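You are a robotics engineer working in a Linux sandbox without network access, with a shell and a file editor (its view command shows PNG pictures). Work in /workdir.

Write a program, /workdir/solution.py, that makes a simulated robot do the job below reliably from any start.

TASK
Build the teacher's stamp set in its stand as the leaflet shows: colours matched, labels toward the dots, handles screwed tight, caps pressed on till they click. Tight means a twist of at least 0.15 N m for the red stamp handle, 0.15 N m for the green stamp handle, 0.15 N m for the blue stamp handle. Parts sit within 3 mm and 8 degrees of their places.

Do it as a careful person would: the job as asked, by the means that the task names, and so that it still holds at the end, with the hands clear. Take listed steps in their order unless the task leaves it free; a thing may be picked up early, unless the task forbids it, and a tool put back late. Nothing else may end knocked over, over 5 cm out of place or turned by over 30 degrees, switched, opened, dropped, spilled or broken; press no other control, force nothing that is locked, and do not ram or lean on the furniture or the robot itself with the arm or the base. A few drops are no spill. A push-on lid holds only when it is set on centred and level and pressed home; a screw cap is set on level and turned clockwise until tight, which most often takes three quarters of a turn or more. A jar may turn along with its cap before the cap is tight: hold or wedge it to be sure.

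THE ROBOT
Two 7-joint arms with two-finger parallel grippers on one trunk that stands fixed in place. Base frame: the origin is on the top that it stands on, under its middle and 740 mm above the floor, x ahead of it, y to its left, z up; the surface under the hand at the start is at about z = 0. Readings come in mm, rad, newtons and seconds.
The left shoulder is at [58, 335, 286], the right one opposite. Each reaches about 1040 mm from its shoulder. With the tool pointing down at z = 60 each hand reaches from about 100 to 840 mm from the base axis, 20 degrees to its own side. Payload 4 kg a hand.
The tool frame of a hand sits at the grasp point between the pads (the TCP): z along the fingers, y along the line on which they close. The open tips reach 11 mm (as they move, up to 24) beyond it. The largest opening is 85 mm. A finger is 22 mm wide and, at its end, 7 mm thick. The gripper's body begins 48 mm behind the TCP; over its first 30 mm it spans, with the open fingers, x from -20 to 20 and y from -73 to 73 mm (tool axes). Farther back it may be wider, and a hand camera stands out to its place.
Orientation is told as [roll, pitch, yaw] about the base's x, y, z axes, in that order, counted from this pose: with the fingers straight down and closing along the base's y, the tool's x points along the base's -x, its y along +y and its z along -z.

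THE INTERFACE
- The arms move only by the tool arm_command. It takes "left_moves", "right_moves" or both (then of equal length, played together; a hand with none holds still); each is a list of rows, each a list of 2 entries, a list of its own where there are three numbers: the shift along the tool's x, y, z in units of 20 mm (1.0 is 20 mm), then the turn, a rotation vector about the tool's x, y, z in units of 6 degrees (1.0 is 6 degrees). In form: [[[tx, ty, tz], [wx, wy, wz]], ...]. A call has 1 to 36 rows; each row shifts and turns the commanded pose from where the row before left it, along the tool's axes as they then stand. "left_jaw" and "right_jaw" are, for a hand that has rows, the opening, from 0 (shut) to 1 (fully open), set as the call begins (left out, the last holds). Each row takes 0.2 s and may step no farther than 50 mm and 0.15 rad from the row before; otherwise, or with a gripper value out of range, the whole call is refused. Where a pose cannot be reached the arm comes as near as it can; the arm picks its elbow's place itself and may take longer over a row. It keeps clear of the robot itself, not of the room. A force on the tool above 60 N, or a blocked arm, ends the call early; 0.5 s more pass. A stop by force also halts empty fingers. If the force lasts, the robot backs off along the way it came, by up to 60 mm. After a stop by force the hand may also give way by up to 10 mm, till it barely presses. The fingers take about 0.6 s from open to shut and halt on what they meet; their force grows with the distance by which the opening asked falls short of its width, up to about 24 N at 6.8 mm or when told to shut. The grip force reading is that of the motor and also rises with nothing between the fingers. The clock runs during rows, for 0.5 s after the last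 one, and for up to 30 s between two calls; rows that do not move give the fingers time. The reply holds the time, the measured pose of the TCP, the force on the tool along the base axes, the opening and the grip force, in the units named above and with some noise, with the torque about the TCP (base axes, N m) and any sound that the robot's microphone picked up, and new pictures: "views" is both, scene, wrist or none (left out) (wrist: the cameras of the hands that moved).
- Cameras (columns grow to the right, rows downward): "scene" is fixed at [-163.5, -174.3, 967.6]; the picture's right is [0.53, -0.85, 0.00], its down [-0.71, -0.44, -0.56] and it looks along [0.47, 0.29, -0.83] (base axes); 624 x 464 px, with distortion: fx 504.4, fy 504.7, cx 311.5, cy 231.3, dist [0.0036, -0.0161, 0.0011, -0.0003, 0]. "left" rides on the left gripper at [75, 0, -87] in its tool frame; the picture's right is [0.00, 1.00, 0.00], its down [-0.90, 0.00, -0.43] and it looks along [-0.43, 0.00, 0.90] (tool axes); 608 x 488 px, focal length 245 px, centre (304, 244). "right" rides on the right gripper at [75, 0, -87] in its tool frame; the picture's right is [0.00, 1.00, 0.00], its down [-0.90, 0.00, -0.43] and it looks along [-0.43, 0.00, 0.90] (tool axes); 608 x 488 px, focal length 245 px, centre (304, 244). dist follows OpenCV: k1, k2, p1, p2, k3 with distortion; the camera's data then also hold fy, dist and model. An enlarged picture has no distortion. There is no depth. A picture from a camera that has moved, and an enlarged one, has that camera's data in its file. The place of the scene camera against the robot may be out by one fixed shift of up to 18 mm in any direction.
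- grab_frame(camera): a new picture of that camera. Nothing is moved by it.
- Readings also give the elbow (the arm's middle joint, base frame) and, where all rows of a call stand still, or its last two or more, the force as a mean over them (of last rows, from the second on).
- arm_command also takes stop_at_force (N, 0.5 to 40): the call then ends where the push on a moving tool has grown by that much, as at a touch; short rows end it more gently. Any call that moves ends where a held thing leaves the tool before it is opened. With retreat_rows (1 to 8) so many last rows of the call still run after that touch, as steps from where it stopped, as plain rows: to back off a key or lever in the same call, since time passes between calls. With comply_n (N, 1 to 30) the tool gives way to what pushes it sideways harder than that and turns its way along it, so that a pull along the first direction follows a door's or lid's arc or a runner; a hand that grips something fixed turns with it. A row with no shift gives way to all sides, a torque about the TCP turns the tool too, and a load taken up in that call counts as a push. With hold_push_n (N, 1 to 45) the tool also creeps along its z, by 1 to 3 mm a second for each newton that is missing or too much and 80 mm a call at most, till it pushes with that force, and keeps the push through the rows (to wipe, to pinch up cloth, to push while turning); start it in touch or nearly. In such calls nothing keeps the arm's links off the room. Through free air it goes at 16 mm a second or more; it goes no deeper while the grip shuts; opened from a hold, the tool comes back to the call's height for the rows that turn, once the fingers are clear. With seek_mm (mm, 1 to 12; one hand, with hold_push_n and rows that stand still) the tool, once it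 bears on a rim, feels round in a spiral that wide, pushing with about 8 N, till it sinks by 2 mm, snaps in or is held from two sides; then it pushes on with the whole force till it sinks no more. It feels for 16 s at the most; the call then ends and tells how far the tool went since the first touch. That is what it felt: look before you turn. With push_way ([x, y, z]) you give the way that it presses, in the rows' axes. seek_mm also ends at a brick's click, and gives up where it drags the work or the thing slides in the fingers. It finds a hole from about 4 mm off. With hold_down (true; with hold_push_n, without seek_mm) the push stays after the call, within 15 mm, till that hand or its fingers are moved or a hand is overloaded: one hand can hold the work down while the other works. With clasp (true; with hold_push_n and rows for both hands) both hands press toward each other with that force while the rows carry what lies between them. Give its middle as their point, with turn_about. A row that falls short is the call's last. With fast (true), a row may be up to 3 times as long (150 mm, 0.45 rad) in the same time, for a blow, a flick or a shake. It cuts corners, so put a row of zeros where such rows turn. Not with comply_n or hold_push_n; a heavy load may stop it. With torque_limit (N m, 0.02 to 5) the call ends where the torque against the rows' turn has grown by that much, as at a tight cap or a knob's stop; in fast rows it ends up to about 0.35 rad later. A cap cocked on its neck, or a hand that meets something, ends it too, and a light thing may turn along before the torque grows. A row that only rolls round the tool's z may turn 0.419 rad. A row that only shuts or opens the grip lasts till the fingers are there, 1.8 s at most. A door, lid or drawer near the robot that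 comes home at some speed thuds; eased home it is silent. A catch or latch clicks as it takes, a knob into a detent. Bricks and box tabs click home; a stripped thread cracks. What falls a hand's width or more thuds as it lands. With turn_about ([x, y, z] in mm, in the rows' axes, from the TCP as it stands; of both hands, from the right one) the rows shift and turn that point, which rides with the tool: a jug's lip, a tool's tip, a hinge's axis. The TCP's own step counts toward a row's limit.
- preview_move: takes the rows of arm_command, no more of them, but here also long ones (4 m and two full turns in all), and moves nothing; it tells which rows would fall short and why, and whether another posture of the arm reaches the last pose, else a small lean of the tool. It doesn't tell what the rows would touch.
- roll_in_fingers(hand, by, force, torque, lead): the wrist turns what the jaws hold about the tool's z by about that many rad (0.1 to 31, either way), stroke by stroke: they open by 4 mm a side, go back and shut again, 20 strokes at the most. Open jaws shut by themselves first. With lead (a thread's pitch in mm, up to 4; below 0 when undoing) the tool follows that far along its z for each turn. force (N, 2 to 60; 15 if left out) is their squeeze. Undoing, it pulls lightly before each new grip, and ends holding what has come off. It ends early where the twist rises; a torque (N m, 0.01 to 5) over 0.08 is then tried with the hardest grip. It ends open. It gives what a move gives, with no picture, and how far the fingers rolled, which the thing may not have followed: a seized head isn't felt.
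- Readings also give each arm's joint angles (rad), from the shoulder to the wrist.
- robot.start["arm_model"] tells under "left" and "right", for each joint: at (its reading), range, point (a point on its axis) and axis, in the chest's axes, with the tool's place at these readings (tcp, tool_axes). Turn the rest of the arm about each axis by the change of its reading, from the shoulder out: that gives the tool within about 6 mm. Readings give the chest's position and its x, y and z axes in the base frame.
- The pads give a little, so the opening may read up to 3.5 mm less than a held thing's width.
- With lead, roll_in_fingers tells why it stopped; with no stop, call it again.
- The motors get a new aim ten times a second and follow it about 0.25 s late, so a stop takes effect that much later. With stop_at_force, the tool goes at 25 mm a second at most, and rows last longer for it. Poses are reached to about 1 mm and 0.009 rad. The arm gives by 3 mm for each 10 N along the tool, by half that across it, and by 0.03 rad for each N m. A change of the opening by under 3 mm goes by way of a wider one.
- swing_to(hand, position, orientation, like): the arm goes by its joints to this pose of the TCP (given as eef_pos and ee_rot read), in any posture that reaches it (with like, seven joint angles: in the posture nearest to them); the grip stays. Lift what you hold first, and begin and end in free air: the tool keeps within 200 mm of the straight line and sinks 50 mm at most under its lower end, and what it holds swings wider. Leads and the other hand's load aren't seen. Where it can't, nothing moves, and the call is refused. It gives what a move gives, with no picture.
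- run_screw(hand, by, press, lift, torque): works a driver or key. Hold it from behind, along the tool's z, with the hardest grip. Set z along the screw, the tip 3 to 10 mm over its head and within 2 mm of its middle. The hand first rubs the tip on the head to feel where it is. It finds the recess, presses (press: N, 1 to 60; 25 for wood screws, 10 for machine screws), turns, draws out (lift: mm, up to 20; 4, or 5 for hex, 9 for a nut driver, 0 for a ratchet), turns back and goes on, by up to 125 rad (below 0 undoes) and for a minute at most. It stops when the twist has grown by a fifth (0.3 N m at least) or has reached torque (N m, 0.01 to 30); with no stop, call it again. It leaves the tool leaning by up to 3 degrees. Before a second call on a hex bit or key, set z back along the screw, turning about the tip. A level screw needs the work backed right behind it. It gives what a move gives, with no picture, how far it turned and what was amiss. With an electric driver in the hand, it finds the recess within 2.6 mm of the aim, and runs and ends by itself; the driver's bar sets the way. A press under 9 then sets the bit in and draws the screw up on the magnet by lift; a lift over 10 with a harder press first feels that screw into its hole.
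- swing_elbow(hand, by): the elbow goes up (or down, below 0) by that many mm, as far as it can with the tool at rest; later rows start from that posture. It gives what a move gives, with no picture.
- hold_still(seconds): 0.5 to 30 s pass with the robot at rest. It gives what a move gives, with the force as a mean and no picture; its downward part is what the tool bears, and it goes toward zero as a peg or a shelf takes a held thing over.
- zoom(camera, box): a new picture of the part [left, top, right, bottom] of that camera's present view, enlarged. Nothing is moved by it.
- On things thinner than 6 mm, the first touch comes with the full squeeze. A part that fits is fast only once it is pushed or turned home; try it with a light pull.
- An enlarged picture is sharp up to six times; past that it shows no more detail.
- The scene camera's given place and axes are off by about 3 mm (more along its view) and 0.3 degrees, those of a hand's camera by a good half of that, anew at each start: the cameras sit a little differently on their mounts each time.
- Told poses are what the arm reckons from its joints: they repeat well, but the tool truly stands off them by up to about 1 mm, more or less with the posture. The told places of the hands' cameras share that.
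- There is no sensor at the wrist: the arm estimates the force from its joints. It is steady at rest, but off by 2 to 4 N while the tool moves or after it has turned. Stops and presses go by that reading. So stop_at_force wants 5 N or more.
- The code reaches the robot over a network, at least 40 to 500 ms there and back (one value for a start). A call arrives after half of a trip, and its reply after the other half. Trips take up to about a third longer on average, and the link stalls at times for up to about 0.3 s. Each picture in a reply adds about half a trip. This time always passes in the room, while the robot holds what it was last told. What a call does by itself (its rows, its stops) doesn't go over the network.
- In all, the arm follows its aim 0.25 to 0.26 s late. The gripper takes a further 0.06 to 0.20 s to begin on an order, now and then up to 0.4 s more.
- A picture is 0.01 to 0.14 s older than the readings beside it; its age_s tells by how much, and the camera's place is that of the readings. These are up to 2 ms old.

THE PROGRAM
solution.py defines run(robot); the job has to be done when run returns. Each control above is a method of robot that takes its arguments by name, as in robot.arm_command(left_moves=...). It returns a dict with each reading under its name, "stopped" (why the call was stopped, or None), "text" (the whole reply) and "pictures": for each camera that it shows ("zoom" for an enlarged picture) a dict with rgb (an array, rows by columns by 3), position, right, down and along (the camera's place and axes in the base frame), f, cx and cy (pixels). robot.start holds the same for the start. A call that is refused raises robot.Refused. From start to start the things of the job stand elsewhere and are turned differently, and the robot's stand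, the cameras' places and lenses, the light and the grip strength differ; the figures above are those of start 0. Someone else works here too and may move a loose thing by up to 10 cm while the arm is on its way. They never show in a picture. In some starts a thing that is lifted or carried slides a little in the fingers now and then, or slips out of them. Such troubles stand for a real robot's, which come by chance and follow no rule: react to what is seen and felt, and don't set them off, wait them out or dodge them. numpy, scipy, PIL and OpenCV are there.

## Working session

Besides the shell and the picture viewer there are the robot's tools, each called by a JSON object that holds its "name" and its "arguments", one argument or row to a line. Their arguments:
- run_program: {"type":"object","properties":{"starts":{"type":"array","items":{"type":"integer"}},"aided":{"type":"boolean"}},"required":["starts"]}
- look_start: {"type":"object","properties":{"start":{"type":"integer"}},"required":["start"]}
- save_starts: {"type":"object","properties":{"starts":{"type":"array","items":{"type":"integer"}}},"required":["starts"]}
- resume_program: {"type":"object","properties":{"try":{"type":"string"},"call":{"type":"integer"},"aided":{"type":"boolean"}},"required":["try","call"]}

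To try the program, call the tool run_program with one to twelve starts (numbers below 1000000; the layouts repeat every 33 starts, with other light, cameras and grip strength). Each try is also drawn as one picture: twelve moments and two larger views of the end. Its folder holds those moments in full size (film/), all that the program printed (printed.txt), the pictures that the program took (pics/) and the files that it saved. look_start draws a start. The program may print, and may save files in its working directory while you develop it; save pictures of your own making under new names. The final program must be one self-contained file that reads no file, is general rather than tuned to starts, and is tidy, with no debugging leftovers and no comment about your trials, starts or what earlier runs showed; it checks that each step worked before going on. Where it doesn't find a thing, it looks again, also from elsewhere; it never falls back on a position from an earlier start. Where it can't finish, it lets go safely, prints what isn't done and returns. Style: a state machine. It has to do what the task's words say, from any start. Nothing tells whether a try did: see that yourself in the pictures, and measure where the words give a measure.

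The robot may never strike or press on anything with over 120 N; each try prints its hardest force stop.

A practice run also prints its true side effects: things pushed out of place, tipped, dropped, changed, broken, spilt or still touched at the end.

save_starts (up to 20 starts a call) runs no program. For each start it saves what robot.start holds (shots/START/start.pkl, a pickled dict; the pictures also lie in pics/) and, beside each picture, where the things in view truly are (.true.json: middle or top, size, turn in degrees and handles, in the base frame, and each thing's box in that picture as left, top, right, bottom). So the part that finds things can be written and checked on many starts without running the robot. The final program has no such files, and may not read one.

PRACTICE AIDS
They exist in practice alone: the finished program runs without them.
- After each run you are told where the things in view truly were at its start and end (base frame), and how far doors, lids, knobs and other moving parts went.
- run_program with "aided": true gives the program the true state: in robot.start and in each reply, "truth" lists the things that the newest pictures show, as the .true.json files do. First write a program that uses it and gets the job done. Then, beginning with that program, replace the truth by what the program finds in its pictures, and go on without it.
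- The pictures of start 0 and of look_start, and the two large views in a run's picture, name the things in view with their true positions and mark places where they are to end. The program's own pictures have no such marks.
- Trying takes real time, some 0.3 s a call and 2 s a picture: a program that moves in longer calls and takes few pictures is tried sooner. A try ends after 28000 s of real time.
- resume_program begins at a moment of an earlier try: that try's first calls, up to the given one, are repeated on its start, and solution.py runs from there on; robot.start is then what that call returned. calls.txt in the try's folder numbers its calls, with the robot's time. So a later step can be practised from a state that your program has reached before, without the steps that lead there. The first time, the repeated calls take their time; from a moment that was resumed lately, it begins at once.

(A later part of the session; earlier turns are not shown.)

```bash
cd /workdir && cat src/60_world.py
```

```text
# ---------------------------------------------------------------------------------------- what is on the table

HIGHEST = 290.0
TALL = 65.0
MAP_CELL = 8.0
MAP = np.stack(np.broadcast_arrays(np.arange(-200.0, 1150.0, MAP_CELL)[:, None], np.arange(-900.0, 950.0, MAP_CELL), 0.0),
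               axis=-1)


def balls(points, radius):
    """Obstacles are rows of x, y, z and a radius."""
    return np.column_stack([points, np.full(len(points), radius)])


def rod(start, end, radius):
    count = 2 + int(np.linalg.norm(np.subtract(end, start)) / (0.5 * radius))
    return balls(np.linspace(start, end, count), radius)


def thinned(points, cell, least):
    """The mean of the points in each cube that holds at least so many."""
    _, index, counts = np.unique(np.floor(points / cell), axis=0, return_inverse=True, return_counts=True)
    sums = np.column_stack([np.bincount(index.ravel(), points[:, axis], len(counts)) for axis in range(3)])
    return (sums / counts[:, None])[counts >= least]


MAST = np.vstack([rod((0, 0, 0), (0, 0, 50), 50.0), rod((0, 0, 100), (-130, 0, 600), 30.0),
                  balls(lattice((-110, -18, 100), (58, 18, 100), 12.0), 12.0)])


class Leaflet:
    """The steep sheet among the tall points, filled up to a whole tent."""

    def __init__(self, points):
        self.frame, self.balls = None, np.zeros((0, 4))
        if len(points) < 200:
            return
        chance, on = np.random.default_rng(0), np.zeros(len(points), bool)
        for a, b, c in chance.choice(points, (400, 3)):
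            normal = unit(np.cross(b - a, c - a))
            near = np.abs((points - a) @ normal) < 4.0
            if 0.15 < abs(normal[2]) < 0.7 and near.sum() > on.sum():
                on = near
        if on.sum() < 150:
            return
        middle = points[on].mean(axis=0)
        normal = np.linalg.svd(points[on] - middle, full_matrices=False)[2][2]
        normal *= np.sign(normal[2])
        back = -unit(normal * [1, 1, 0])
        self.slope = normal[2] / np.hypot(*normal[:2])
        self.frame = pose(middle - middle[2] * (UP + self.slope * back), np.column_stack([np.cross(back, UP), back, UP]))
        along = np.sort(apply(inverse(self.frame), points[on])[:, 0])
        along = max(np.split(along, 1 + np.flatnonzero(np.diff(along) > 30.0)), key=len)
        self.ends = along[2] - 5.0, along[-3] + 5.0
        sheet = lattice((self.ends[0], 0, 0), (self.ends[1], 0, 270), 12.0)
        sheet[:, 1] = self.slope * sheet[:, 2]
        rear = lattice((self.ends[0], 270 * self.slope, 0), (self.ends[1], 200, 270), 25.0)
        self.balls = balls(apply(self.frame, np.vstack([sheet, rear])), 3.0)

    def covers(self, point):
        if self.frame is None:
            return False
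        along, back, height = apply(inverse(self.frame), point)
        return self.ends[0] < along < self.ends[1] and (self.slope - 0.25) * height - 4.0 < back < 200.0


@dataclass(eq=False)
class Hint:
    """A low patch of colour that may be a part."""
    colour: str
    point: np.ndarray
    areas: list = field(default_factory=list)
    kind: Kind = None
    visits: int = 0


@dataclass(eq=False)
class Sighting:
    """A part that close pictures show, with the share of its edges that they bear out."""
    part: Part
    pose: np.ndarray
    share: float
    hint: Hint


class World:
    """The table, the obstacles, the stand with what is in it, and hints to the loose parts."""

    def __init__(self):
        self.stand = None
        self.placed = []
        self.edges = np.zeros((0, 3))
        self.leaflet = Leaflet(self.edges)
        self.seen = np.zeros(MAP.shape[:2], bool)
        self.table = np.zeros(MAP.shape[:2], bool)
        self.inland = np.zeros(MAP.shape[:2])
        self.hints = []
        self.signs = {colour: [colour] for colour in POCKETS}  # the masks that show the parts of each colour

    def add_station(self, views):
        """Takes in three whole pictures from one station."""
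        for view in views:
            self.seen |= ~view.lookup(view.fingers, view.project(MAP), True)
            self.table |= view.lookup(view.masks["table"] & ~view.fingers, view.project(MAP), False)
        self.measure_table()
        pixels, points = edge_points(views, HIGHEST)
        self.edges = np.vstack([self.edges, thinned(points[points[:, 2] > 4.0], 6.0, 3)])
        self.leaflet = Leaflet(self.edges[self.edges[:, 2] > 40.0])
        self.add_hints(views[0], pixels, points[:, 2])

    def measure_table(self):
        """Works out how far each spot lies inside the table's rim."""
        pieces = patches(ndimage.binary_opening(self.table, iterations=2), 1, 2)
        top = np.zeros(self.table.shape, np.uint8)
        if pieces:
            cv2.fillConvexPoly(top, cv2.convexHull(np.argwhere(max(pieces, key=np.sum))[:, ::-1].astype(np.int32)), 1)
        self.inland = MAP_CELL * (ndimage.distance_transform_edt(top) - ndimage.distance_transform_edt(1 - top))

    def inside_rim(self, point):
        cell = np.clip(np.round((point[:2] - MAP[0, 0, :2]) / MAP_CELL).astype(int), 0, np.array(MAP.shape[:2]) - 1)
        return self.inland[tuple(cell)]

    def is_table(self, point, radius):
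        """Whether most of a disc was seen to be table."""
        disc = np.linalg.norm(MAP[..., :2] - point[:2], axis=-1) < radius
        return self.table[disc].sum() > max(0.6 * self.seen[disc].sum(), 0.2 * disc.sum())

    def add_hints(self, view, pixels=np.zeros((0, 2), int), heights=np.zeros(0)):
        """Notes the coloured patches of a picture; the heights of some pixels may be known."""
        hidden = view.fingers | view.drawn([solid for colour in POCKETS for solid in self.built(colour)], 4)
        if not len(heights) and self.leaflet.frame is not None:
            hidden |= view.drawn([self.leaflet.balls[:, :3]])
        for colour, signs in self.signs.items():
            for patch in (patch for sign in signs for patch in patches(view.masks["faint " + sign] & ~hidden, 6, 4)):
                known = heights[cv2.dilate(patch.astype(np.uint8), np.ones((5, 5)))[pixels[:, 1], pixels[:, 0]] > 0]
                height = np.median(known) if len(known) > 5 else 12.0
                pixel = np.argwhere(patch).mean(axis=0)[::-1]
                point, ray = view.on_level(pixel, height), view.rays(pixel)
                area = patch.sum() * (np.linalg.norm(point - view.pose[:3, 3]) / view.f) ** 2 / np.linalg.norm(ray) ** 3
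                if -12.0 < height < 115.0 and 20.0 < area < 6000.0:
                    self.hint_at(colour, point).areas.append(area)

    def hint_at(self, colour, point):
        for hint in self.hints:
            if hint.colour == colour and np.linalg.norm((hint.point - point)[:2]) < 22.0:
                return hint
        self.hints.append(Hint(colour, point))
        return self.hints[-1]

    def may_be_loose(self, colour, point):
        """False for a patch that is a drawing on the leaflet, a dot, a part in its place, or off the table."""
        spots = [(*DOTS[colour], STAND_TOP)] if colour in DOTS else []
        spots += [(*POCKETS[colour][0], part.kind.seat + part.kind.middle[2]) for part in self.placed if part.colour == colour]
        local = apply(inverse(self.stand), point)
        return (all(np.linalg.norm(local - spot) > 12.0 for spot in spots)
                and not self.leaflet.covers(point) and self.inside_rim(point) > -30.0)

    def sightings(self, views, colour, sign, up):
        """Yields the loose parts of a colour that one mask of some close pictures shows, and notes them at their hints."""
        for point, outlines in matched_patches(views, sign, self.built(colour)):
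            whole, on_stand = np.mean([outline.free for outline in outlines]) > 0.6, self.on_stand(point, 0.0)
            if self.may_be_loose(colour, point) and (whole or not on_stand):
                hint = self.hint_at(colour, point)
                if whole:
                    part, T, share = identify(point, outlines, sign, up)
                    afloat = apply(T, part.kind.points)[:, 2].min() > 30.0 and not on_stand
                    if share > (0.75 if afloat or sign != colour else 0.58):
                        hint.kind, hint.point = part.kind, apply(T, part.kind.middle)
                        yield Sighting(part, T, share, hint)

    def best_sighting(self, views, part, up):
        for sign in self.signs[part.colour]:
            found = [sighting for sighting in self.sightings(views, part.colour, sign, up) if sighting.part == part]
            if found:
                return max(found, key=lambda sighting: sighting.share)
        return None

    def best_hint(self, part):
        """The hint at which a part is likeliest to be, or None."""
        def doubt(hint):
            if hint.kind:
                return 1.2 * hint.visits + (-1.0 if hint.kind is part.kind else 4.0)
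            size = abs(np.log(max(hint.areas) / part.kind.area)) if hint.areas else 0.8
            return 1.2 * hint.visits + size + 0.8 / max(len(hint.areas), 1)

        hints = [hint for hint in self.hints if hint.colour == part.colour and doubt(hint) < 3.9
                 and (hint.kind or self.may_be_loose(hint.colour, hint.point))]
        return min(hints, key=doubt, default=None)

    def take(self, part, point):
        """Forgets a part that was lifted from a point."""
        self.hints.remove(self.hint_at(part.colour, point))
        self.edges = self.edges[np.linalg.norm(self.edges - point, axis=1) > np.linalg.norm(np.ptp(part.kind.points, axis=0)) / 2]

    def expect(self, part, point):
        """Notes where a part was let go. The ink pad may now lie on its label and show only its dark box."""
        self.hints.append(Hint(part.colour, point, kind=part.kind))
        if part.kind is PAD:
            self.signs[part.colour] = [part.colour, "dark"]

    def on_stand(self, points, margin):
        return (np.abs(apply(inverse(self.stand), points)[..., :2]) < STAND_HALF + margin).all(axis=-1)

    def placed_solids(self, stand):
        return [apply(part.place(stand), solid) for part in self.placed for solid in part.kind.solids]

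    def built(self, colour):
        """The solids of one colour that belong to the stand: its dot, and the parts in their places."""
        if self.stand is None:
            return []
        dots = [apply(self.stand, rings((STAND_TOP, DOT_RADIUS)) + (*DOTS[colour], 0.0))] if colour in DOTS else []
        return dots + [apply(part.place(self.stand), solid)
                       for part in self.placed if part.colour == colour for solid in part.kind.solids]

    def obstacles(self):
        """Everything fixed or tall, and the stand with the parts in it."""
        found = [MAST, self.leaflet.balls]
        tall = self.edges[self.edges[:, 2] > TALL]
        if self.stand is not None:
            tall = tall[~self.on_stand(tall, 5.0) | (tall[:, 2] > 130.0)]
            found.append(balls(apply(self.stand, lattice((*-STAND_HALF, STAND_TOP), (*STAND_HALF, STAND_TOP), 8.0)), 0.0))
            for part in self.placed:
                for solid in part.kind.solids:
                    skin = solid if len(solid) > 8 else lattice(solid.min(axis=0), solid.max(axis=0), 9.0)
                    found.append(balls(apply(part.place(self.stand), skin), 0.5))
        return np.vstack(found + [balls(tall, 3.0)])
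```

```bash
cd /workdir && cat src/70_plan.py
```

```text
# ---------------------------------------------------------------------------------------------------- planning

CRUISE = 72.0
BACK_OFF = 45.0
MOST_LEAN = np.radians(56.0)
BOWS = [(0, 0, 0), (0, 0, 70), (0, 0, 150), (-110, 0, 0), (0, 110, 0), (0, -110, 0), (110, 0, 0), (0, 0, 250),
        (-110, 0, 150), (0, 110, 150), (0, -110, 150), (110, 0, 150), (0, -200, 80), (0, 200, 80), (0, 0, 330)]


def cheapest(options, extra_cost):
    """Yields costs and options from the cheapest on; the extra cost of an option is worked out only where needed."""
    heap = [(cost, n, False, option) for n, (cost, option) in enumerate(options) if np.isfinite(cost)]
    heapq.heapify(heap)
    while heap:
        cost, n, complete, option = heapq.heappop(heap)
        if complete:
            yield cost, option
        elif np.isfinite(more := extra_cost(option)):
            heapq.heappush(heap, (cost + more, n, True, option))


def hand_boxes(opening, load=None, slack=0.0, backward=0.0):
    """The room that a hand needs, also while it opens by some slack and backs off; load is points in the tool frame."""
    boxes = np.array(finger_boxes(opening + slack) + BODY_BOXES, float)
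    boxes[:, 1, 2] += np.where(boxes[:, 1, 2] > -30.0, tip_reach(opening) - tip_reach(opening + slack), 0.0)
    boxes[0, 0, 1], boxes[4, 1, 1] = opening / 2, -opening / 2
    boxes[boxes[:, 1, 2] < 0.0] += [[-4.0], [4.0]]
    boxes[:, 0, 2] -= backward
    return boxes if load is None else np.vstack([boxes, [[load.min(axis=0), load.max(axis=0)]]])


def lowest(T, boxes):
    return T[2, 3] + np.minimum(boxes[:, 0] * T[2, :3], boxes[:, 1] * T[2, :3]).sum(axis=1).min()


def gap_to_line(obstacles, start, end):
    offsets, line = obstacles[:, :3] - start, end - start
    share = np.clip(offsets @ line / (line @ line), 0.0, 1.0)
    return (np.linalg.norm(offsets - share[:, None] * line, axis=1) - obstacles[:, 3]).min()


def forearm_room(wrist, elbow, obstacles):
    return gap_to_line(obstacles[obstacles[:, 2] > 50.0], wrist, elbow) - LINK_RADIUS - 4.0


def room(arm, T, boxes, obstacles):
    """The least gap between obstacles and a hand with its wrist and forearm, the elbow being raised."""
    local = apply(inverse(T), obstacles[:, :3])
    reach = obstacles[:, 3:] + 30.0
    near = ((local > boxes[:, 0].min(axis=0) - reach) & (local < boxes[:, 1].max(axis=0) + reach)).all(axis=1)
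    out = np.maximum(boxes[:, 0] - local[near, None], local[near, None] - boxes[:, 1])
    gaps = np.linalg.norm(np.maximum(out, 0.0), axis=2) + np.minimum(out.max(axis=2), 0.0) - obstacles[near, 3:]
    wrist = arm.wrist_of(T)
    return min([gaps.min(initial=30.0)] + [forearm_room(wrist, end, obstacles)
                                           for end in (T[:3, 3] - 170.0 * T[:3, 2], arm.elbow_of(T))])


def crowding(free, least, ample):
    """The cost of a gap."""
    return np.inf if free < least else 1.5 * max(0.0, ample - free) / ample


class Planner:
    """Chooses ways, viewpoints, grasps and places that the arms reach and that keep clear of everything."""

    def __init__(self, world, arms):
        self.world, self.arms = world, arms
        self.rests = {}
        self.chance = np.random.default_rng(1)

    def other(self, arm):
        return self.arms[1 - self.arms.index(arm)]

    def surroundings(self, arm, as_it_stands=False):
        """The obstacles for an arm, with the other arm at rest or as it stands."""
        other = self.other(arm)
        T = other.pose if as_it_stands else self.rests[other]
        wrist, elbow = other.wrist_of(T), other.elbow_of(T)
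        limbs = [rod(other.shoulder, elbow, 60.0), rod(elbow, wrist, 60.0), rod(wrist, T[:3, 3], 60.0),
                 balls(apply(T, [(75, 0, -110), (0, 45, -50), (0, -45, -50)]), 50.0)]
        columns = [rod(each.shoulder * [1, 1, 0], each.shoulder + 10.0 * UP, LINK_RADIUS) for each in self.arms]
        return np.vstack([self.world.obstacles()] + limbs + columns)

    def over_table(self, arm, T):
        """Whether the table goes on beyond a station, so that no wall is near."""
        outward = (T[1, 3] - arm.shoulder[1]) * arm.inward < 0.0
        return self.world.is_table(T[:3, 3] + ([0.0, -140.0 * arm.inward, 0.0] if outward else [140.0, 0.0, 0.0]), 90.0)

    def awkwardness(self, arm, T):
        """The cost of reaching out over the table's rim, where a wall may be, or close by the mast."""
        inside, wrist = self.world.inside_rim, arm.wrist_of(T)
        overhang = max(0.0, 60.0 - inside(wrist), 20.0 - inside(apply(T, arm.camera.mount[:3, 3])))
        return overhang / 30.0 + max(0.0, 70.0 - forearm_room(wrist, arm.elbow_of(T), MAST)) / 35.0

    def choose_rests(self):
        for arm in self.arms:
            stations = [arm.station(np.radians(bearing), 390.0, 380.0, -np.pi / 2) for bearing in (-45, -25, -5, 10)]
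            self.rests[arm] = next((T for T in stations if self.over_table(arm, T)), stations[-1])

    def lifted(self, T, boxes):
        """A pose raised above all loose things, and near the stand above the parts in it."""
        world, floor = self.world, CRUISE
        if world.placed and world.on_stand(T[:3, 3], 130.0):
            floor = max(part.kind.seat + part.kind.points[:, 2].max() for part in world.placed) + 12.0
        return shifted(T, UP * max(0.0, max(floor, CRUISE) - lowest(T, boxes)))

    def route(self, arm, goal, load=None, onward=()):
        """A clear way to a goal from which the arm can go on through some poses, or None."""
        boxes = hand_boxes(FULL_OPENING if load is None else arm.opening, load)
        obstacles = self.surroundings(arm, as_it_stands=True)
        start = self.lifted(arm.aim, boxes)
        least = min([14.0] + [room(arm, T, boxes, obstacles) - 3.0 for T in (start, goal)])
        previews = 0
        for bow in BOWS:
            path = [start] + [self.lifted(T, boxes) for T in arm.sweep(start, goal, np.array(bow, float))[:-1]] + [goal]
            if all(room(arm, T, boxes, obstacles) >= least for T in path):
                if arm.in_reach(path + list(onward)):
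                    return path
                previews += 1
                if previews == 3:
                    break
        return None

    def steady_steps(self, arm, path):
        """For how many poses of a path the elbow stays high, clear of things, and off the walls beside the table."""
        obstacles = self.surroundings(arm, as_it_stands=True)
        for count, (T, elbow) in enumerate(zip(path, arm.chain.elbows(arm.joints, path))):
            walled = (arm.shoulder[1] - elbow[1]) * arm.inward > 20.0 and self.world.inside_rim(elbow) < 40.0
            risky = walled or forearm_room(arm.wrist_of(T), elbow, obstacles) < 40.0
            if np.linalg.norm(elbow - arm.elbow_of(T)) > (45.0 if risky else 150.0):
                return count
        return len(path)

    def viewpoints(self, point, arms, slant, whim, wish=lambda arm, T: 0.0):
        """Arms and poses that show a point, at a slant (a tangent) from the tool's axis toward the fingers."""
        boxes, obstacles = hand_boxes(FULL_OPENING), {arm: self.surroundings(arm) for arm in arms}
        leans = [np.zeros(3)] + [size * np.array([np.cos(a), np.sin(a), 0.0])
                                 for size in (0.3, 0.6, 0.85) for a in np.arange(8) * np.pi / 4]
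        options = []
        for arm, distance, lean, twist in itertools.product(arms, (230.0, 310.0, 410.0), leans, np.linspace(-2.1, 2.1, 9)):
            cost = distance / 130.0 + 2.5 * np.linalg.norm(lean) + 0.1 * abs(twist) + self.chance.uniform(0.0, whim)
            options.append((cost + 0.15 * abs(twist - arm.present_twist()), (arm, distance, lean, twist)))

        def placed(arm, distance, lean, twist):
            T = arm.joined(point + (distance - 87.0) * turn(lean) @ UP, lean, twist)
            offset = arm.camera.mount[:3, 3] + distance * np.array([-slant, 0.0, 1.0])
            return pose(point - T[:3, :3] @ offset, T[:3, :3])

        def extra_cost(option):
            arm, T = option[0], placed(*option)
            cost = wish(arm, T) + self.awkwardness(arm, T) + sum(arm.strain(corner) for corner in triangle(T)) / 3
            if not np.isfinite(cost) or self.lifted(T, boxes)[2, 3] > T[2, 3]:
                return np.inf
            eye = apply(T, arm.camera.mount[:3, 3])
            sight = gap_to_line(obstacles[arm], eye, point + 70.0 * unit(eye - point))
            free = min(room(arm, corner, boxes, obstacles[arm]) for corner in triangle(T))
            return cost + crowding(free, 10.0, 25.0) + crowding(sight, 15.0, 45.0)

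        return ((option[0], placed(*option)) for _, option in cheapest(options, extra_cost))

    def fitting(self, arm, part, frame, width):
        """The cost and the pose in which an arm best sets a part into its place; frame is the tool in the part."""
        boxes, obstacles = hand_boxes(width, slack=8.0), self.surroundings(arm)
        obstacles = obstacles[obstacles[:, 2] > STAND_TOP + 10.0]
        options = []
        for k in range(part.kind.turns):
            goal = part.place(self.world.stand) @ pose(rotation=yawed(2 * np.pi * k / part.kind.turns))
            T = goal @ frame
            cost = arm.strain(T) + arm.strain(shifted(T, 100.0 * UP)) + 0.1 * abs(arm.split(T)[1])
            options.append((cost + self.awkwardness(arm, T), goal))
        return next(cheapest(options, lambda goal: crowding(room(arm, goal @ frame, boxes, obstacles), 0.0, 8.0)),
                    (np.inf, None))

    def spots(self, arm, part, grip):
        """Poses on the bare table for a held part, those first from which it is best taken again."""
        world, kind = self.world, part.kind
        free = world.table & ~world.on_stand(MAP, 10.0)
        for hint in world.hints:
            free &= np.linalg.norm(MAP[..., :2] - hint.point[:2], axis=-1) > 30.0
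        radii = ndimage.distance_transform_edt(ndimage.binary_closing(free))[::3, ::3] * MAP_CELL
        place, tool_up = part.place(world.stand)[:3, 3], -grip[2, :3]
        side = unit(tool_up * [1, 1, 0]) if kind.round else np.sign(tool_up) * np.eye(3)[np.abs(tool_up[:2]).argmax()]
        ups = [UP] if tool_up[2] > np.cos(MOST_LEAN + 0.1) else [side]
        options = []
        for spot, radius in zip(MAP[::3, ::3][radii > 35.0], radii[radii > 35.0]):
            cost = max(0.0, 70.0 - radius) / 30.0 + np.linalg.norm(spot - place) / 300.0 + max(0.0, 200.0 - spot[0]) / 80.0
            for up, yaw in itertools.product(ups, np.arange(12) * np.pi / 6):
                options.append((cost + self.chance.uniform(0.0, 2.0), (spot, yawed(yaw) @ turn(swing(up, UP)))))
        clutter = world.edges[world.edges[:, 2] > 6.0]
        grasping, boxes = Grasping(self, part, clutter), hand_boxes(arm.opening, slack=12.0, backward=BACK_OFF)

        def placed(spot, rotation):
            return pose(spot - (rotation @ kind.middle) * [1, 1, 0] - UP * (kind.points @ rotation[2]).min(), rotation)

        def extra_cost(option):
            T = placed(*option) @ inverse(grip)
            cost = arm.strain(T) + arm.strain(shifted(T, 90.0 * UP)) + 0.2 * gap(T, arm.pose)[1]
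            if np.isfinite(cost):
                cost += self.awkwardness(arm, T) + crowding(room(arm, T, boxes, grasping.obstacles[arm]), 3.0, 15.0)
            return cost

        rated = []
        for cost, option in itertools.islice(cheapest(options, extra_cost), 60):
            next_cost, _ = next(grasping.grasps(placed(*option), arm, 0.0, coarse=True), (20.0, None))
            rated.append((0.5 * cost + next_cost, placed(*option)))
        return [P for _, P in sorted(rated, key=lambda result: result[0])]


@dataclass(eq=False)
class Grasp:
    arm: Arm
    azimuth: float
    pitch: float
    frame: np.ndarray  # the tool's pose in the part's frame
    width: float
    slack: float


class Grasping:
    """Rates the ways to take a part from among some clutter."""

    def __init__(self, planner, part, clutter):
        self.planner, self.part = planner, part
        self.obstacles = {arm: np.vstack([planner.surroundings(arm), balls(clutter, 0.0)]) for arm in planner.arms}
        self.fittings = {}

    def options(self, P, active, whim, coarse):
        kind, planner = self.part.kind, self.planner
        azimuths = np.arange(4) * np.pi / 2
        if kind.round:
            azimuths = np.arctan2(P[2, 1], P[2, 0]) + (azimuths if coarse else np.arange(24) * np.pi / 12)
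        shies = (0.0, 2.0) if kind is DIE else (0.0, 2.0, 4.0)
        manners = [(shies[-1], 0.0, 14.0)] if coarse else list(itertools.product(shies, (0.0, -6.0, 6.0), (14.0, 7.0)))
        for azimuth, pitch in itertools.product(azimuths, np.radians(np.arange(-135, 136, 15))):
            rotation = (P @ kind.held_at(azimuth, pitch))[:3, :3]
            lean = np.arccos(np.clip(-rotation[2, 2], -1.0, 1.0))
            if lean < MOST_LEAN and abs(rotation[2, 1]) < 0.6:
                regrasps = np.ceil(abs(pitch) / (2 * MOST_LEAN) + 0.5) if abs(pitch) > 0.01 else 0.0
                cost = 1.5 * lean + 2.0 * abs(rotation[2, 1]) + 4.0 * regrasps + (abs(pitch) if regrasps == 1 else 0.0)
                for arm, (shy, aside, slack) in itertools.product(planner.arms, manners):
                    extra = 0.25 * shy + 0.15 * abs(aside) + 0.4 * (slack < 10.0) + 0.3 * (arm is not active)
                    yield (cost + extra + planner.chance.uniform(0.0, whim),
                           Grasp(arm, azimuth, pitch, kind.held_at(azimuth, pitch, shy, aside), kind.width(azimuth), slack))

    def extra_cost(self, P, grasp):
        planner, kind, arm, T = self.planner, self.part.kind, grasp.arm, P @ grasp.frame
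        ground = max(0.0, apply(P, kind.points)[:, 2].min()) if abs(np.sin(2 * tilt_of(P))) < 0.2 else 0.0
        boxes = hand_boxes(grasp.width, slack=grasp.slack)
        high = planner.lifted(backed(T, BACK_OFF), boxes)
        cost = arm.strain(T) + arm.strain(high)
        if not np.isfinite(cost) or lowest(T, boxes) < ground + 1.5:
            return np.inf
        free = min(room(arm, T, hand_boxes(grasp.width, slack=grasp.slack, backward=BACK_OFF), self.obstacles[arm]),
                   room(arm, high, boxes, self.obstacles[arm]))
        cost += crowding(free, -4.0, 9.0) + (free < 0.5) * (9.0 - 2.0 * free) + planner.awkwardness(arm, T)
        if np.isfinite(cost) and abs(grasp.pitch) < 0.01:
            key = arm, 0.0 if kind.round else grasp.azimuth
            if key not in self.fittings:
                self.fittings[key] = planner.fitting(arm, self.part, grasp.frame, grasp.width)[0]
            cost += min(self.fittings[key], 4.0)
        return cost

    def grasps(self, P, active, whim, coarse=False):
        """Costs and grasps of the part at a pose, the best first: those that set it in at once come before the others."""
        given = set()
        for cost, grasp in cheapest(self.options(P, active, whim, coarse), lambda grasp: self.extra_cost(P, grasp)):
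            if (grasp.arm, grasp.azimuth, grasp.pitch) not in given:
                given.add((grasp.arm, grasp.azimuth, grasp.pitch))
                yield cost, grasp


def triangle(T):
    """Three poses around one, for stereo."""
    return [T @ pose(offset) for offset in ((-36.0, 0.0, 0.0), (22.0, -34.0, 0.0), (22.0, 34.0, 0.0))]
```

```bash
cd /workdir && cat src/80_job.py
```

```text
# ----------------------------------------------------------------------------------------------------- the job

STEPS = [Part(colour, kind) for kind in (DIE, MOUNT, HANDLE, CAP) for colour in ("blue", "green", "red")]
STEPS.append(Part("purple", PAD))
STATIONS = [(10, 380.0, 1), (55, 380.0, -1)]  # bearing in degrees, radius, and looking outward (1) or inward (-1)
FAR_STATIONS = [(10, 590.0, -1), (-35, 380.0, -1)]
SURVEY_HEIGHT = 345.0
TOUCH = 7.0
TIGHT = 0.3
PECKS = [np.zeros(3)] + [yawed(k * np.pi / 3) @ [1.9, 0.0, 0.0] for k in (0, 3, 1, 4, 2, 5)]
LEAST_THREAD = 12.0  # rad; a handle that sticks sooner sits askew
MOST_SURVEYS = 3     # for each part
MOST_ATTEMPTS = 20


class Job:
    """The state machine. Each state is a method that gives the next state, or None at the end."""

    def __init__(self, robot):
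        self.robot = robot
        self.arms = [Arm(robot, "right"), Arm(robot, "left")]
        self.world = World()
        self.planner = Planner(self.world, self.arms)
        self.arm = None      # the arm at work
        self.part = None     # the part at hand
        self.lying = None    # its pose where it was found
        self.up = UP         # the way that its top pointed when it was last let go
        self.clutter = None  # points of the things around it
        self.grip = None     # its pose in the tool frame while it is held
        self.goal = None     # the pose that it is to take in the stand
        self.fastened = []   # the handles that went tight and the caps that clicked
        self.doubts = []
        self.tries = Counter()

    def run(self):
        state = self.survey
        while state:
            try:
                state = state()
            except self.robot.Refused as refusal:
                self.doubts.append(f"the robot refused a call ({refusal})")
                state = self.report if state == self.finish else self.finish

    # Moves and looks that the states share

    def count(self, what):
        """Counts a try at something for the part at hand. Gives how many went before."""
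        self.tries[self.part, what] += 1
        return self.tries[self.part, what] - 1

    def load(self):
        return None if self.grip is None else apply(self.grip, self.part.kind.points)

    def held(self):
        return self.arm.pose @ self.grip

    def travel(self, goal, onward=()):
        """Goes by a clear way to a pose from which some more can be reached; raises the elbow where it would sag."""
        arm, path = self.arm, self.planner.route(self.arm, goal, self.load(), onward)
        while path:
            steady = max(self.planner.steady_steps(arm, path + list(onward)), 2)
            if not arm.move(path[:steady], opening=FULL_OPENING if self.grip is None else None, still=1):
                return False
            if steady < len(path) + len(onward):
                arm.raise_elbow()
            path = path[steady:]
        return path is not None

    def rest(self):
        if self.travel(self.planner.rests[self.arm]) and self.arm.wound > 1.0:
            self.arm.unwind()

    def use(self, arm):
        """Sends the other arm to rest before an arm begins."""
        if self.arm not in (None, arm):
            self.rest()
        self.arm = arm

    def withdraw(self, rise=0.0):
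        """Up by some mm, back along the fingers, and up out of everything; where the mast bars that, away from it."""
        arm = self.arm
        outward, boxes, paths = unit(arm.aim[:3, 3] * [1, 1, 0]), hand_boxes(arm.opening, self.load()), []
        for up, out in ((rise, 0.0), (0.0, 0.0), (0.0, 25.0), (0.0, 70.0)):
            low = shifted(backed(arm.aim, BACK_OFF), up * UP + out * outward)
            paths.append([shifted(arm.aim, up * UP), low, self.planner.lifted(low, boxes)])
        arm.move(next((path for path in paths if arm.in_reach(path)), paths[1]), still=1)

    def let_go(self):
        self.arm.set_fingers(min(self.arm.opening + 10.0, FULL_OPENING))
        self.grip = None
        self.withdraw()

    def visit(self, point, slant, whim, wish=lambda arm, T: 0.0, onward=lambda T: [T]):
        """Goes where an empty hand sees a point. Gives the poses that it can go on through, or None."""
        def cost(arm, T):
            return 0.6 * (arm is not self.arm) + wish(arm, T)

        for arm, T in itertools.islice(self.planner.viewpoints(point, self.arms, slant, whim, cost), 8):
            self.use(arm)
            if self.travel(onward(T)[0], onward(T)[1:]):
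                return onward(T)
        return None

    def stereo(self, poses, at=None, reach=0.0):
        views = [self.arm.look(at, reach)]
        for T in poses[1:]:
            self.arm.move([T], still=1)
            views.append(self.arm.look(at, reach))
        return views

    def covers(self, view, stand):
        """What hides the stand: the parts in it and the one in the hand."""
        held = [] if self.grip is None else [apply(view.tool, 1.1 * self.load())]
        return self.world.placed_solids(stand) + held

    def seek_stand(self, views, middle, reach):
        """Seeks the stand within a reach of a point. False if no turn of it fits clearly best."""
        results = [fit_stand(views, guess, self.covers, (9.0, 6.0, 4.0)) for guess in guess_stands(views, middle, reach)]
        (stand, best), (_, second) = sorted(results, key=lambda result: -result[1])[:2]
        if best > max(0.5, second + 0.08):
            self.world.stand = stand
        return best > max(0.5, second + 0.08)

    def track_stand(self, view):
        """Measures the stand closely, and seeks it nearby if it was moved. False if it isn't found."""
        world = self.world
        for least in (0.85, 0.7):
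            stand, share = fit_stand([view], world.stand, self.covers, (7.0, 4.0, 2.0, 1.5), give=1.5)
            if share > least:
                world.stand = stand
                return True
            if not self.seek_stand([view], world.stand[:2, 3], 170.0):
                break
        return False

    def measure_grip(self):
        """Measures how the part lies between the fingers. False if the picture doesn't show it clearly."""
        view = self.arm.look(apply(self.held(), self.part.kind.middle), 44.0)
        T, share = trace_held(view, self.part, view.tool @ self.grip)
        if share > 0.55:
            self.grip = inverse(view.tool) @ T
        return share > 0.55

    def sits_straight(self):
        """Whether the part is so held that nearly upright fingers can set it in."""
        kind = self.part.kind
        tips = lowest(inverse(self.grip), np.array(finger_boxes(self.arm.opening))) - (kind.waist - kind.bite)
        return self.grip[2, 2] < -np.cos(0.14) and abs(apply(self.grip, kind.waist * UP)[0]) < 9.0 and tips > -1.8

    def lost(self):
        """Whether the part has left the fingers; if so, it is to be sought below them."""
        arm = self.arm
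        if arm.opening > np.ptp(self.load()[:, 1]) - 7.0:
            return False
        self.world.expect(self.part, arm.pose[:3, 3] * [1, 1, 0] + 12.0 * UP)
        self.grip = None
        self.withdraw()
        return True

    def lower(self, T, depth):
        """Lowers the held part to just above a pose of the tool, then feels on down by some mm at most."""
        arm = self.arm
        if arm.move([T], stop_at_force=TOUCH):
            aside = (T[:3, 3] - arm.pose[:3, 3]) * [1, 1, 0]
            arm.move([shifted(arm.aim, aside - 2.0 * UP), shifted(arm.aim, aside - depth * UP)], step=3.0, stop_at_force=TOUCH)

    def look_at_label(self, part, T, whim):
        """Looks at a long side of a mount at a pose. Gives the side of its label, or 0."""
        middle = apply(T, MOUNT.middle)

        def frontal(arm, tool):
            return 12.0 * max(0.0, 0.4 - abs(unit(apply(tool, arm.camera.mount[:3, 3]) - middle) @ T[:3, 1]))

        if not self.visit(middle, 0.5, whim, frontal):
            return 0
        view = self.arm.look(middle, 45.0)
        T, share = retrace(view, part, T)
        return label_side(view, part, T) if share > 0.5 else 0

    def seen_in_place(self, part):
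        """Whether pictures from where the hand is, or from elsewhere, show a part in its place."""
        world, kind = self.world, part.kind
        for look in range(4):
            middle = apply(part.place(world.stand), kind.middle)
            near = np.linalg.norm((self.arm.pose[:3, 3] - middle)[:2]) < 40.0 and not look
            if near or self.visit(middle, 0.3, 1.5 * look):
                self.arm.set_fingers(FULL_OPENING)
                if self.track_stand(self.arm.look()):
                    place = part.place(world.stand)
                    view = self.arm.look(apply(place, kind.middle), 48.0)
                    T, share = trace([view], part, place, [1.5, 1.5, 0.2, 1e-5, 1e-5, 0.05], (3.0, 1.5, 0.8),
                                     sunk=max(0.0, STAND_TOP - kind.seat))
                    distance, angle = gap(T, place)
                    if share > 0.5 and distance < 2.5 and (kind.round or angle < 0.12):
                        return True
        return False

    # States

    def survey(self):
        """Looks over the whole table for the stand, the obstacles and the parts."""
        world, planner = self.world, self.planner
        before = self.tries["survey"]
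        self.tries["survey"] += 1
        if self.count("survey") == MOST_SURVEYS:
            return self.finish
        world.hints = []
        if not before:
            for arm in self.arms:
                arm.move([shifted(arm.aim, UP * max(0.0, SURVEY_HEIGHT - arm.aim[2, 3]))])
                planner.rests[arm] = arm.station(np.radians(10), 380.0, SURVEY_HEIGHT, 0.0)
            for self.arm in self.arms:
                self.rest()
        views, twist = [], (np.pi / 2, -np.pi / 2, 0.0, 0.8)[before % 4]
        for arm in self.arms[::-1]:
            for bearing, radius, way in STATIONS + FAR_STATIONS:
                T = arm.station(np.radians(bearing), radius, SURVEY_HEIGHT, way * twist)
                if (bearing, radius, way) in STATIONS or planner.over_table(arm, T):
                    self.use(arm)
                    if self.travel(triangle(T)[0], triangle(T)[1:]):
                        station = self.stereo(triangle(T))
                        arm.camera.tables += [table_colour(view.rgb) for view in station]
                        world.add_station(station)
                        views.append(station[0])
        planner.choose_rests()
        for self.arm in self.arms:
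            self.rest()
        if not views or not self.seek_stand(views, (400.0, 0.0), 560.0):
            return self.survey
        return self.find if self.part else self.calibrate

    def calibrate(self):
        """Rolls each hand above the stand, to learn where its camera truly sits."""
        world = self.world
        for arm in self.arms[::-1]:
            self.use(arm)
            views, obstacles = [], self.planner.surroundings(arm)
            for twist, height in ((-2.0, 230.0), (-0.7, 170.0), (0.7, 230.0), (2.0, 170.0)):
                poses = [arm.joined(world.stand[:3, 3] + (height + more) * UP, np.zeros(3), arm.inward * twist)
                         for more in (0, 60, 120)]
                clear = [T for T in poses
                         if np.isfinite(arm.strain(T)) and room(arm, T, hand_boxes(FULL_OPENING), obstacles) > 15.0]
                if clear and self.travel(clear[0]):
                    views.append(arm.look())
            if len(views) >= 3:
                stand, share = fit_stand(views, world.stand, self.covers, (9.0, 6.0, 4.0, 3.0, 2.0, 1.5), camera=arm.camera)
                if share > 0.65:
                    world.stand = stand
                else:
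                    arm.camera.fix = np.eye(4)
        return self.next_part

    def next_part(self):
        left = [part for part in STEPS if part not in self.world.placed]
        self.part, self.up = left[0] if left else None, UP
        return self.find if left else self.inspect

    def find(self):
        """Looks closely at the likeliest place of the part, and measures it and what lies around it."""
        world, part = self.world, self.part
        hint = world.best_hint(part)
        if hint is None:
            return self.survey
        hint.visits += 1
        if self.arm.wound > 1.6:
            self.rest()
        place = part.place(world.stand)[:3, 3]

        def handiness(arm, _):
            strains = [arm.strain(arm.joined(point + 30.0 * UP, np.zeros(3), 0.0)) for point in (hint.point, place)]
            return min(strains[0], 2.0) + 0.5 * min(strains[1], 2.0) + np.linalg.norm(hint.point - arm.shoulder) / 400.0

        poses = self.visit(hint.point, 0.25 if part.kind is HANDLE else 0.1, 1.5 * (hint.visits - 1), handiness, triangle)
        if poses is None:
            return self.find
        views = self.stereo(poses, hint.point, 100.0)
        best = world.best_sighting(views, part, self.up)
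        if best is None:
            hint.kind = None if hint.kind is part.kind else hint.kind
            world.add_hints(self.arm.look())
            return self.find
        if best.share < 0.7 and self.count("faint") % 3 < 2:
            return self.find
        best.hint.visits = 0
        self.lying = settled(views, part, best.pose, best.share)
        pixels, points = edge_points(views, 135.0)
        own = views[0].drawn([apply(self.lying, solid) for solid in part.kind.solids], 7)
        self.clutter = thinned(points[~own[pixels[:, 1], pixels[:, 0]] & (points[:, 2] > 2.5)], 3.0, 6)
        if self.count("pick") == MOST_ATTEMPTS:
            return self.finish
        return self.read_label if part.kind is MOUNT and tilt_of(self.lying) < 0.8 else self.pick

    def read_label(self):
        """Turns the mount's frame so that the label is on its -y side, as it must be in the stand's."""
        side = self.look_at_label(self.part, self.lying, 1.5 * self.tries[self.part, "unread label"])
        if not side:
            self.count("unread label")
            return self.find
        if side > 0:
            self.lying = self.lying @ pose(rotation=yawed(np.pi))
        return self.pick

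    def pick(self):
        """Takes the part up."""
        part, planner = self.part, self.planner
        failed = self.tries[part, "failed pick"]
        grasping = Grasping(planner, part, self.clutter)
        for _, grasp in itertools.islice(grasping.grasps(self.lying, self.arm, 0.8 * failed), 16):
            self.use(grasp.arm)
            T = self.lying @ grasp.frame
            high = planner.lifted(backed(T, BACK_OFF), hand_boxes(grasp.width))
            if self.travel(high, [backed(T, BACK_OFF), T]):
                break
        else:
            self.count("failed pick")
            return self.find
        arm, middle = self.arm, apply(self.lying, part.kind.middle)
        now, share = retrace(arm.look(middle, 50.0), part, self.lying)
        if share < 0.5:
            self.count("failed pick")
            return self.find
        T = shifted(T, (apply(now, part.kind.middle) - middle) * [1, 1, 0.5])
        arm.move([backed(T, BACK_OFF)], opening=grasp.width + grasp.slack, still=2)
        arm.move([T], stop_at_force=TOUCH)
        if gap(arm.pose, T)[0] < 3.5:
            arm.set_fingers(0.0)
            if -4.5 < arm.opening - grasp.width < 2.5:
                self.world.take(part, middle)
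                self.grip = inverse(grasp.frame)
                self.withdraw(14.0)
                return self.check_grip
            arm.set_fingers(grasp.width + grasp.slack)
        self.withdraw()
        self.count("failed pick")
        return self.find

    def check_grip(self):
        if self.lost():
            return self.find
        self.measure_grip()
        return self.carry if self.sits_straight() else self.set_down

    def set_down(self):
        """Puts the held part on the bare table, to take it again in a better way."""
        arm, part = self.arm, self.part
        for spot in self.planner.spots(arm, part, self.grip)[:24] + [self.lying]:
            T = spot @ inverse(self.grip)
            high = self.planner.lifted(T, hand_boxes(arm.opening, self.load()))
            arrived = self.travel(high, [T, backed(T, BACK_OFF)])
            if self.lost():
                return self.find
            if arrived:
                break
        else:
            return self.finish
        self.measure_grip()
        T = spot @ inverse(self.grip)
        arm.move([pose([*T[:2, 3], arm.aim[2, 3]], T[:3, :3])])
        self.lower(shifted(T, 6.0 * UP), 16.0)
        self.world.expect(part, apply(self.held(), part.kind.middle))
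        self.up = self.held()[:3, 2]
        self.let_go()
        return self.audit if self.tries.pop((part, "misfit"), 0) else self.find

    def audit(self):
        """Where a part would not go into its place, checks the loose part that it was to go on."""
        beneath = [part for part in self.world.placed if part.colour == self.part.colour]
        if not beneath or beneath[-1] in self.fastened:
            return self.find
        self.part = beneath[-1]
        self.world.placed.remove(self.part)
        return self.verify

    def carry(self):
        """Brings the part above its place, and measures the stand and the grip there."""
        arm, part, world, planner = self.arm, self.part, self.world, self.planner
        before = self.count("carry") % 5
        _, goal = planner.fitting(arm, part, inverse(self.grip), arm.opening)
        if goal is None or before == 4:
            return self.set_down
        T, local, stand = goal @ inverse(self.grip), inverse(world.stand) @ goal, world.stand
        boxes, hovers = hand_boxes(arm.opening, self.load()), [(-35.0, 75.0), (-50.0, 110.0), (0.0, 95.0), (25.0, 150.0)]
        for aside, rise in hovers[before:] + hovers[:before]:
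            hover = planner.lifted(shifted(T @ pose([aside, 0.0, 0.0]), rise * UP), boxes)
            clear = room(arm, hover, boxes, planner.surroundings(arm)) > 10.0
            arrived = clear and self.travel(hover, [shifted(T, rise * UP), T])
            if self.lost():
                return self.find
            if arrived:
                break
        else:
            return self.set_down
        if not self.track_stand(arm.look()) or gap(stand, world.stand)[0] > 10.0 or not self.measure_grip():
            return self.carry
        self.goal = world.stand @ local
        return self.set_in if self.sits_straight() else self.set_down

    def set_in(self):
        """Lowers the part into its place. On a rim it feels round; a cap would drag the stamp, so it is tried beside."""
        arm, kind = self.arm, self.part.kind
        T = shifted(self.goal @ inverse(self.grip), UP * (kind.entry + 6.0 - kind.seat))
        arm.heard = []
        arm.move([pose([*T[:2, 3], arm.aim[2, 3]], T[:3, :3])])

        def height():
            return self.held()[2, 3] - self.world.stand[2, 3]

        for offset in PECKS if kind is CAP else PECKS[:2]:
            if self.lost():
                return self.find
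            self.lower(shifted(T, offset), kind.entry + 12.0 - kind.rest)
            if kind.rest - 3.0 < height() < kind.entry + 3.0:
                arm.move(still=5, hold_push_n=6.0)
            if kind is CAP and arm.heard_click():
                return self.press
            if kind.rest + 2.5 < height() < kind.entry + 3.0 and kind is not CAP:
                arm.move(still=5, hold_push_n=9.0, seek_mm=3.0)
            if not kind.entry - 2.5 < height() < kind.entry + 3.0:
                break
            arm.move([shifted(arm.aim, 12.0 * UP)])
        if self.lost():
            return self.find
        if not kind.seat - 2.5 < height() < (kind.entry - 1.5 if kind is HANDLE else kind.rest + 2.5):
            self.count("misfit")
            self.withdraw(14.0)
            return self.carry
        return self.screw if kind is HANDLE else self.press if kind is CAP else self.release

    def screw(self):
        """Turns the handle down its stud until it is tight."""
        arm = self.arm
        foot = apply(arm.pose, self.grip[:3, 3] * [1, 0, 1])
        arm.set_fingers(arm.opening + 10.0)
        self.grip = None
        height = self.world.stand[2, 3] + HANDLE.rest + HANDLE.held_at(0.0, 0.0)[2, 3]
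        arm.move([arm.joined([*foot[:2], height], np.zeros(3), arm.present_twist())], still=1)
        rolled = 0.0
        for _ in range(4):
            rolled += arm.roll(24.0, force=20.0, torque=TIGHT, lead=1.0)
            if arm.stopped or rolled > 36.0:
                break
        if "twist" not in arm.stopped or rolled < LEAST_THREAD:
            return self.unscrew
        self.fastened.append(self.part)
        self.withdraw()
        return self.verify

    def unscrew(self):
        """Takes a handle that did not go tight off its stud again."""
        arm = self.arm
        arm.roll(-24.0, force=20.0, lead=-1.0)
        arm.set_fingers(0.0)
        self.grip = inverse(HANDLE.held_at(0.0, 0.0))
        self.count("misfit")
        self.withdraw(14.0)
        return self.check_grip

    def press(self):
        """Pushes the cap on until it clicks: between the fingers, and failing that with their tips."""
        arm = self.arm
        for push in (16.0, 22.0):
            if not arm.heard_click():
                arm.move(still=6, hold_push_n=push)
        top = apply(self.held(), CAP.points[:, 2].max() * UP)
        self.let_go()
        if not arm.heard_click():
            T = arm.joined([*top[:2], self.goal[2, 3] + 12.0 + tip_reach(0.0)], np.zeros(3), arm.present_twist())
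            arm.move([shifted(T, 30.0 * UP)], opening=0.0, still=4)
            self.lower(shifted(T, 8.0 * UP), 14.0)
            arm.move(still=8, hold_push_n=28.0)
            self.withdraw()
        if arm.heard_click():
            self.fastened.append(self.part)
        return self.verify

    def release(self):
        self.let_go()
        return self.verify

    def verify(self):
        """Checks in pictures that the part is in its place, and a mount's label toward its dot."""
        world, part = self.world, self.part
        world.placed.append(part)
        good = self.seen_in_place(part)
        if good and part.kind is MOUNT:
            sides = (self.look_at_label(part, part.place(world.stand), 1.5 * look) for look in range(3))
            good = next((side for side in sides if side), -1) < 0
        if not good and part not in self.fastened:
            world.placed.remove(part)
            world.expect(part, apply(part.place(world.stand), part.kind.middle))
        return self.next_part

    def inspect(self):
        """Looks once more at the top of each stamp."""
        for cap in (part for part in STEPS if part.kind is CAP):
            if cap not in self.fastened:
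                self.doubts.append(f"the {cap} did not click")
            if not self.seen_in_place(cap):
                self.doubts.append(f"the {cap.colour} stamp is not seen upright in its pocket")
        return self.finish

    def finish(self):
        """Sets down what is still held, and takes the hand clear."""
        if self.grip is not None:
            self.lower(self.arm.aim, 400.0)
            self.let_go()
        if self.arm:
            self.rest()
        return self.report

    def report(self):
        undone = [f"the {part} is not in its place" for part in STEPS if part not in self.world.placed] + self.doubts
        print("Not done: " + "; ".join(undone) + "." if undone else "The stamp set is built.")


def run(robot):
    Job(robot).run()
```

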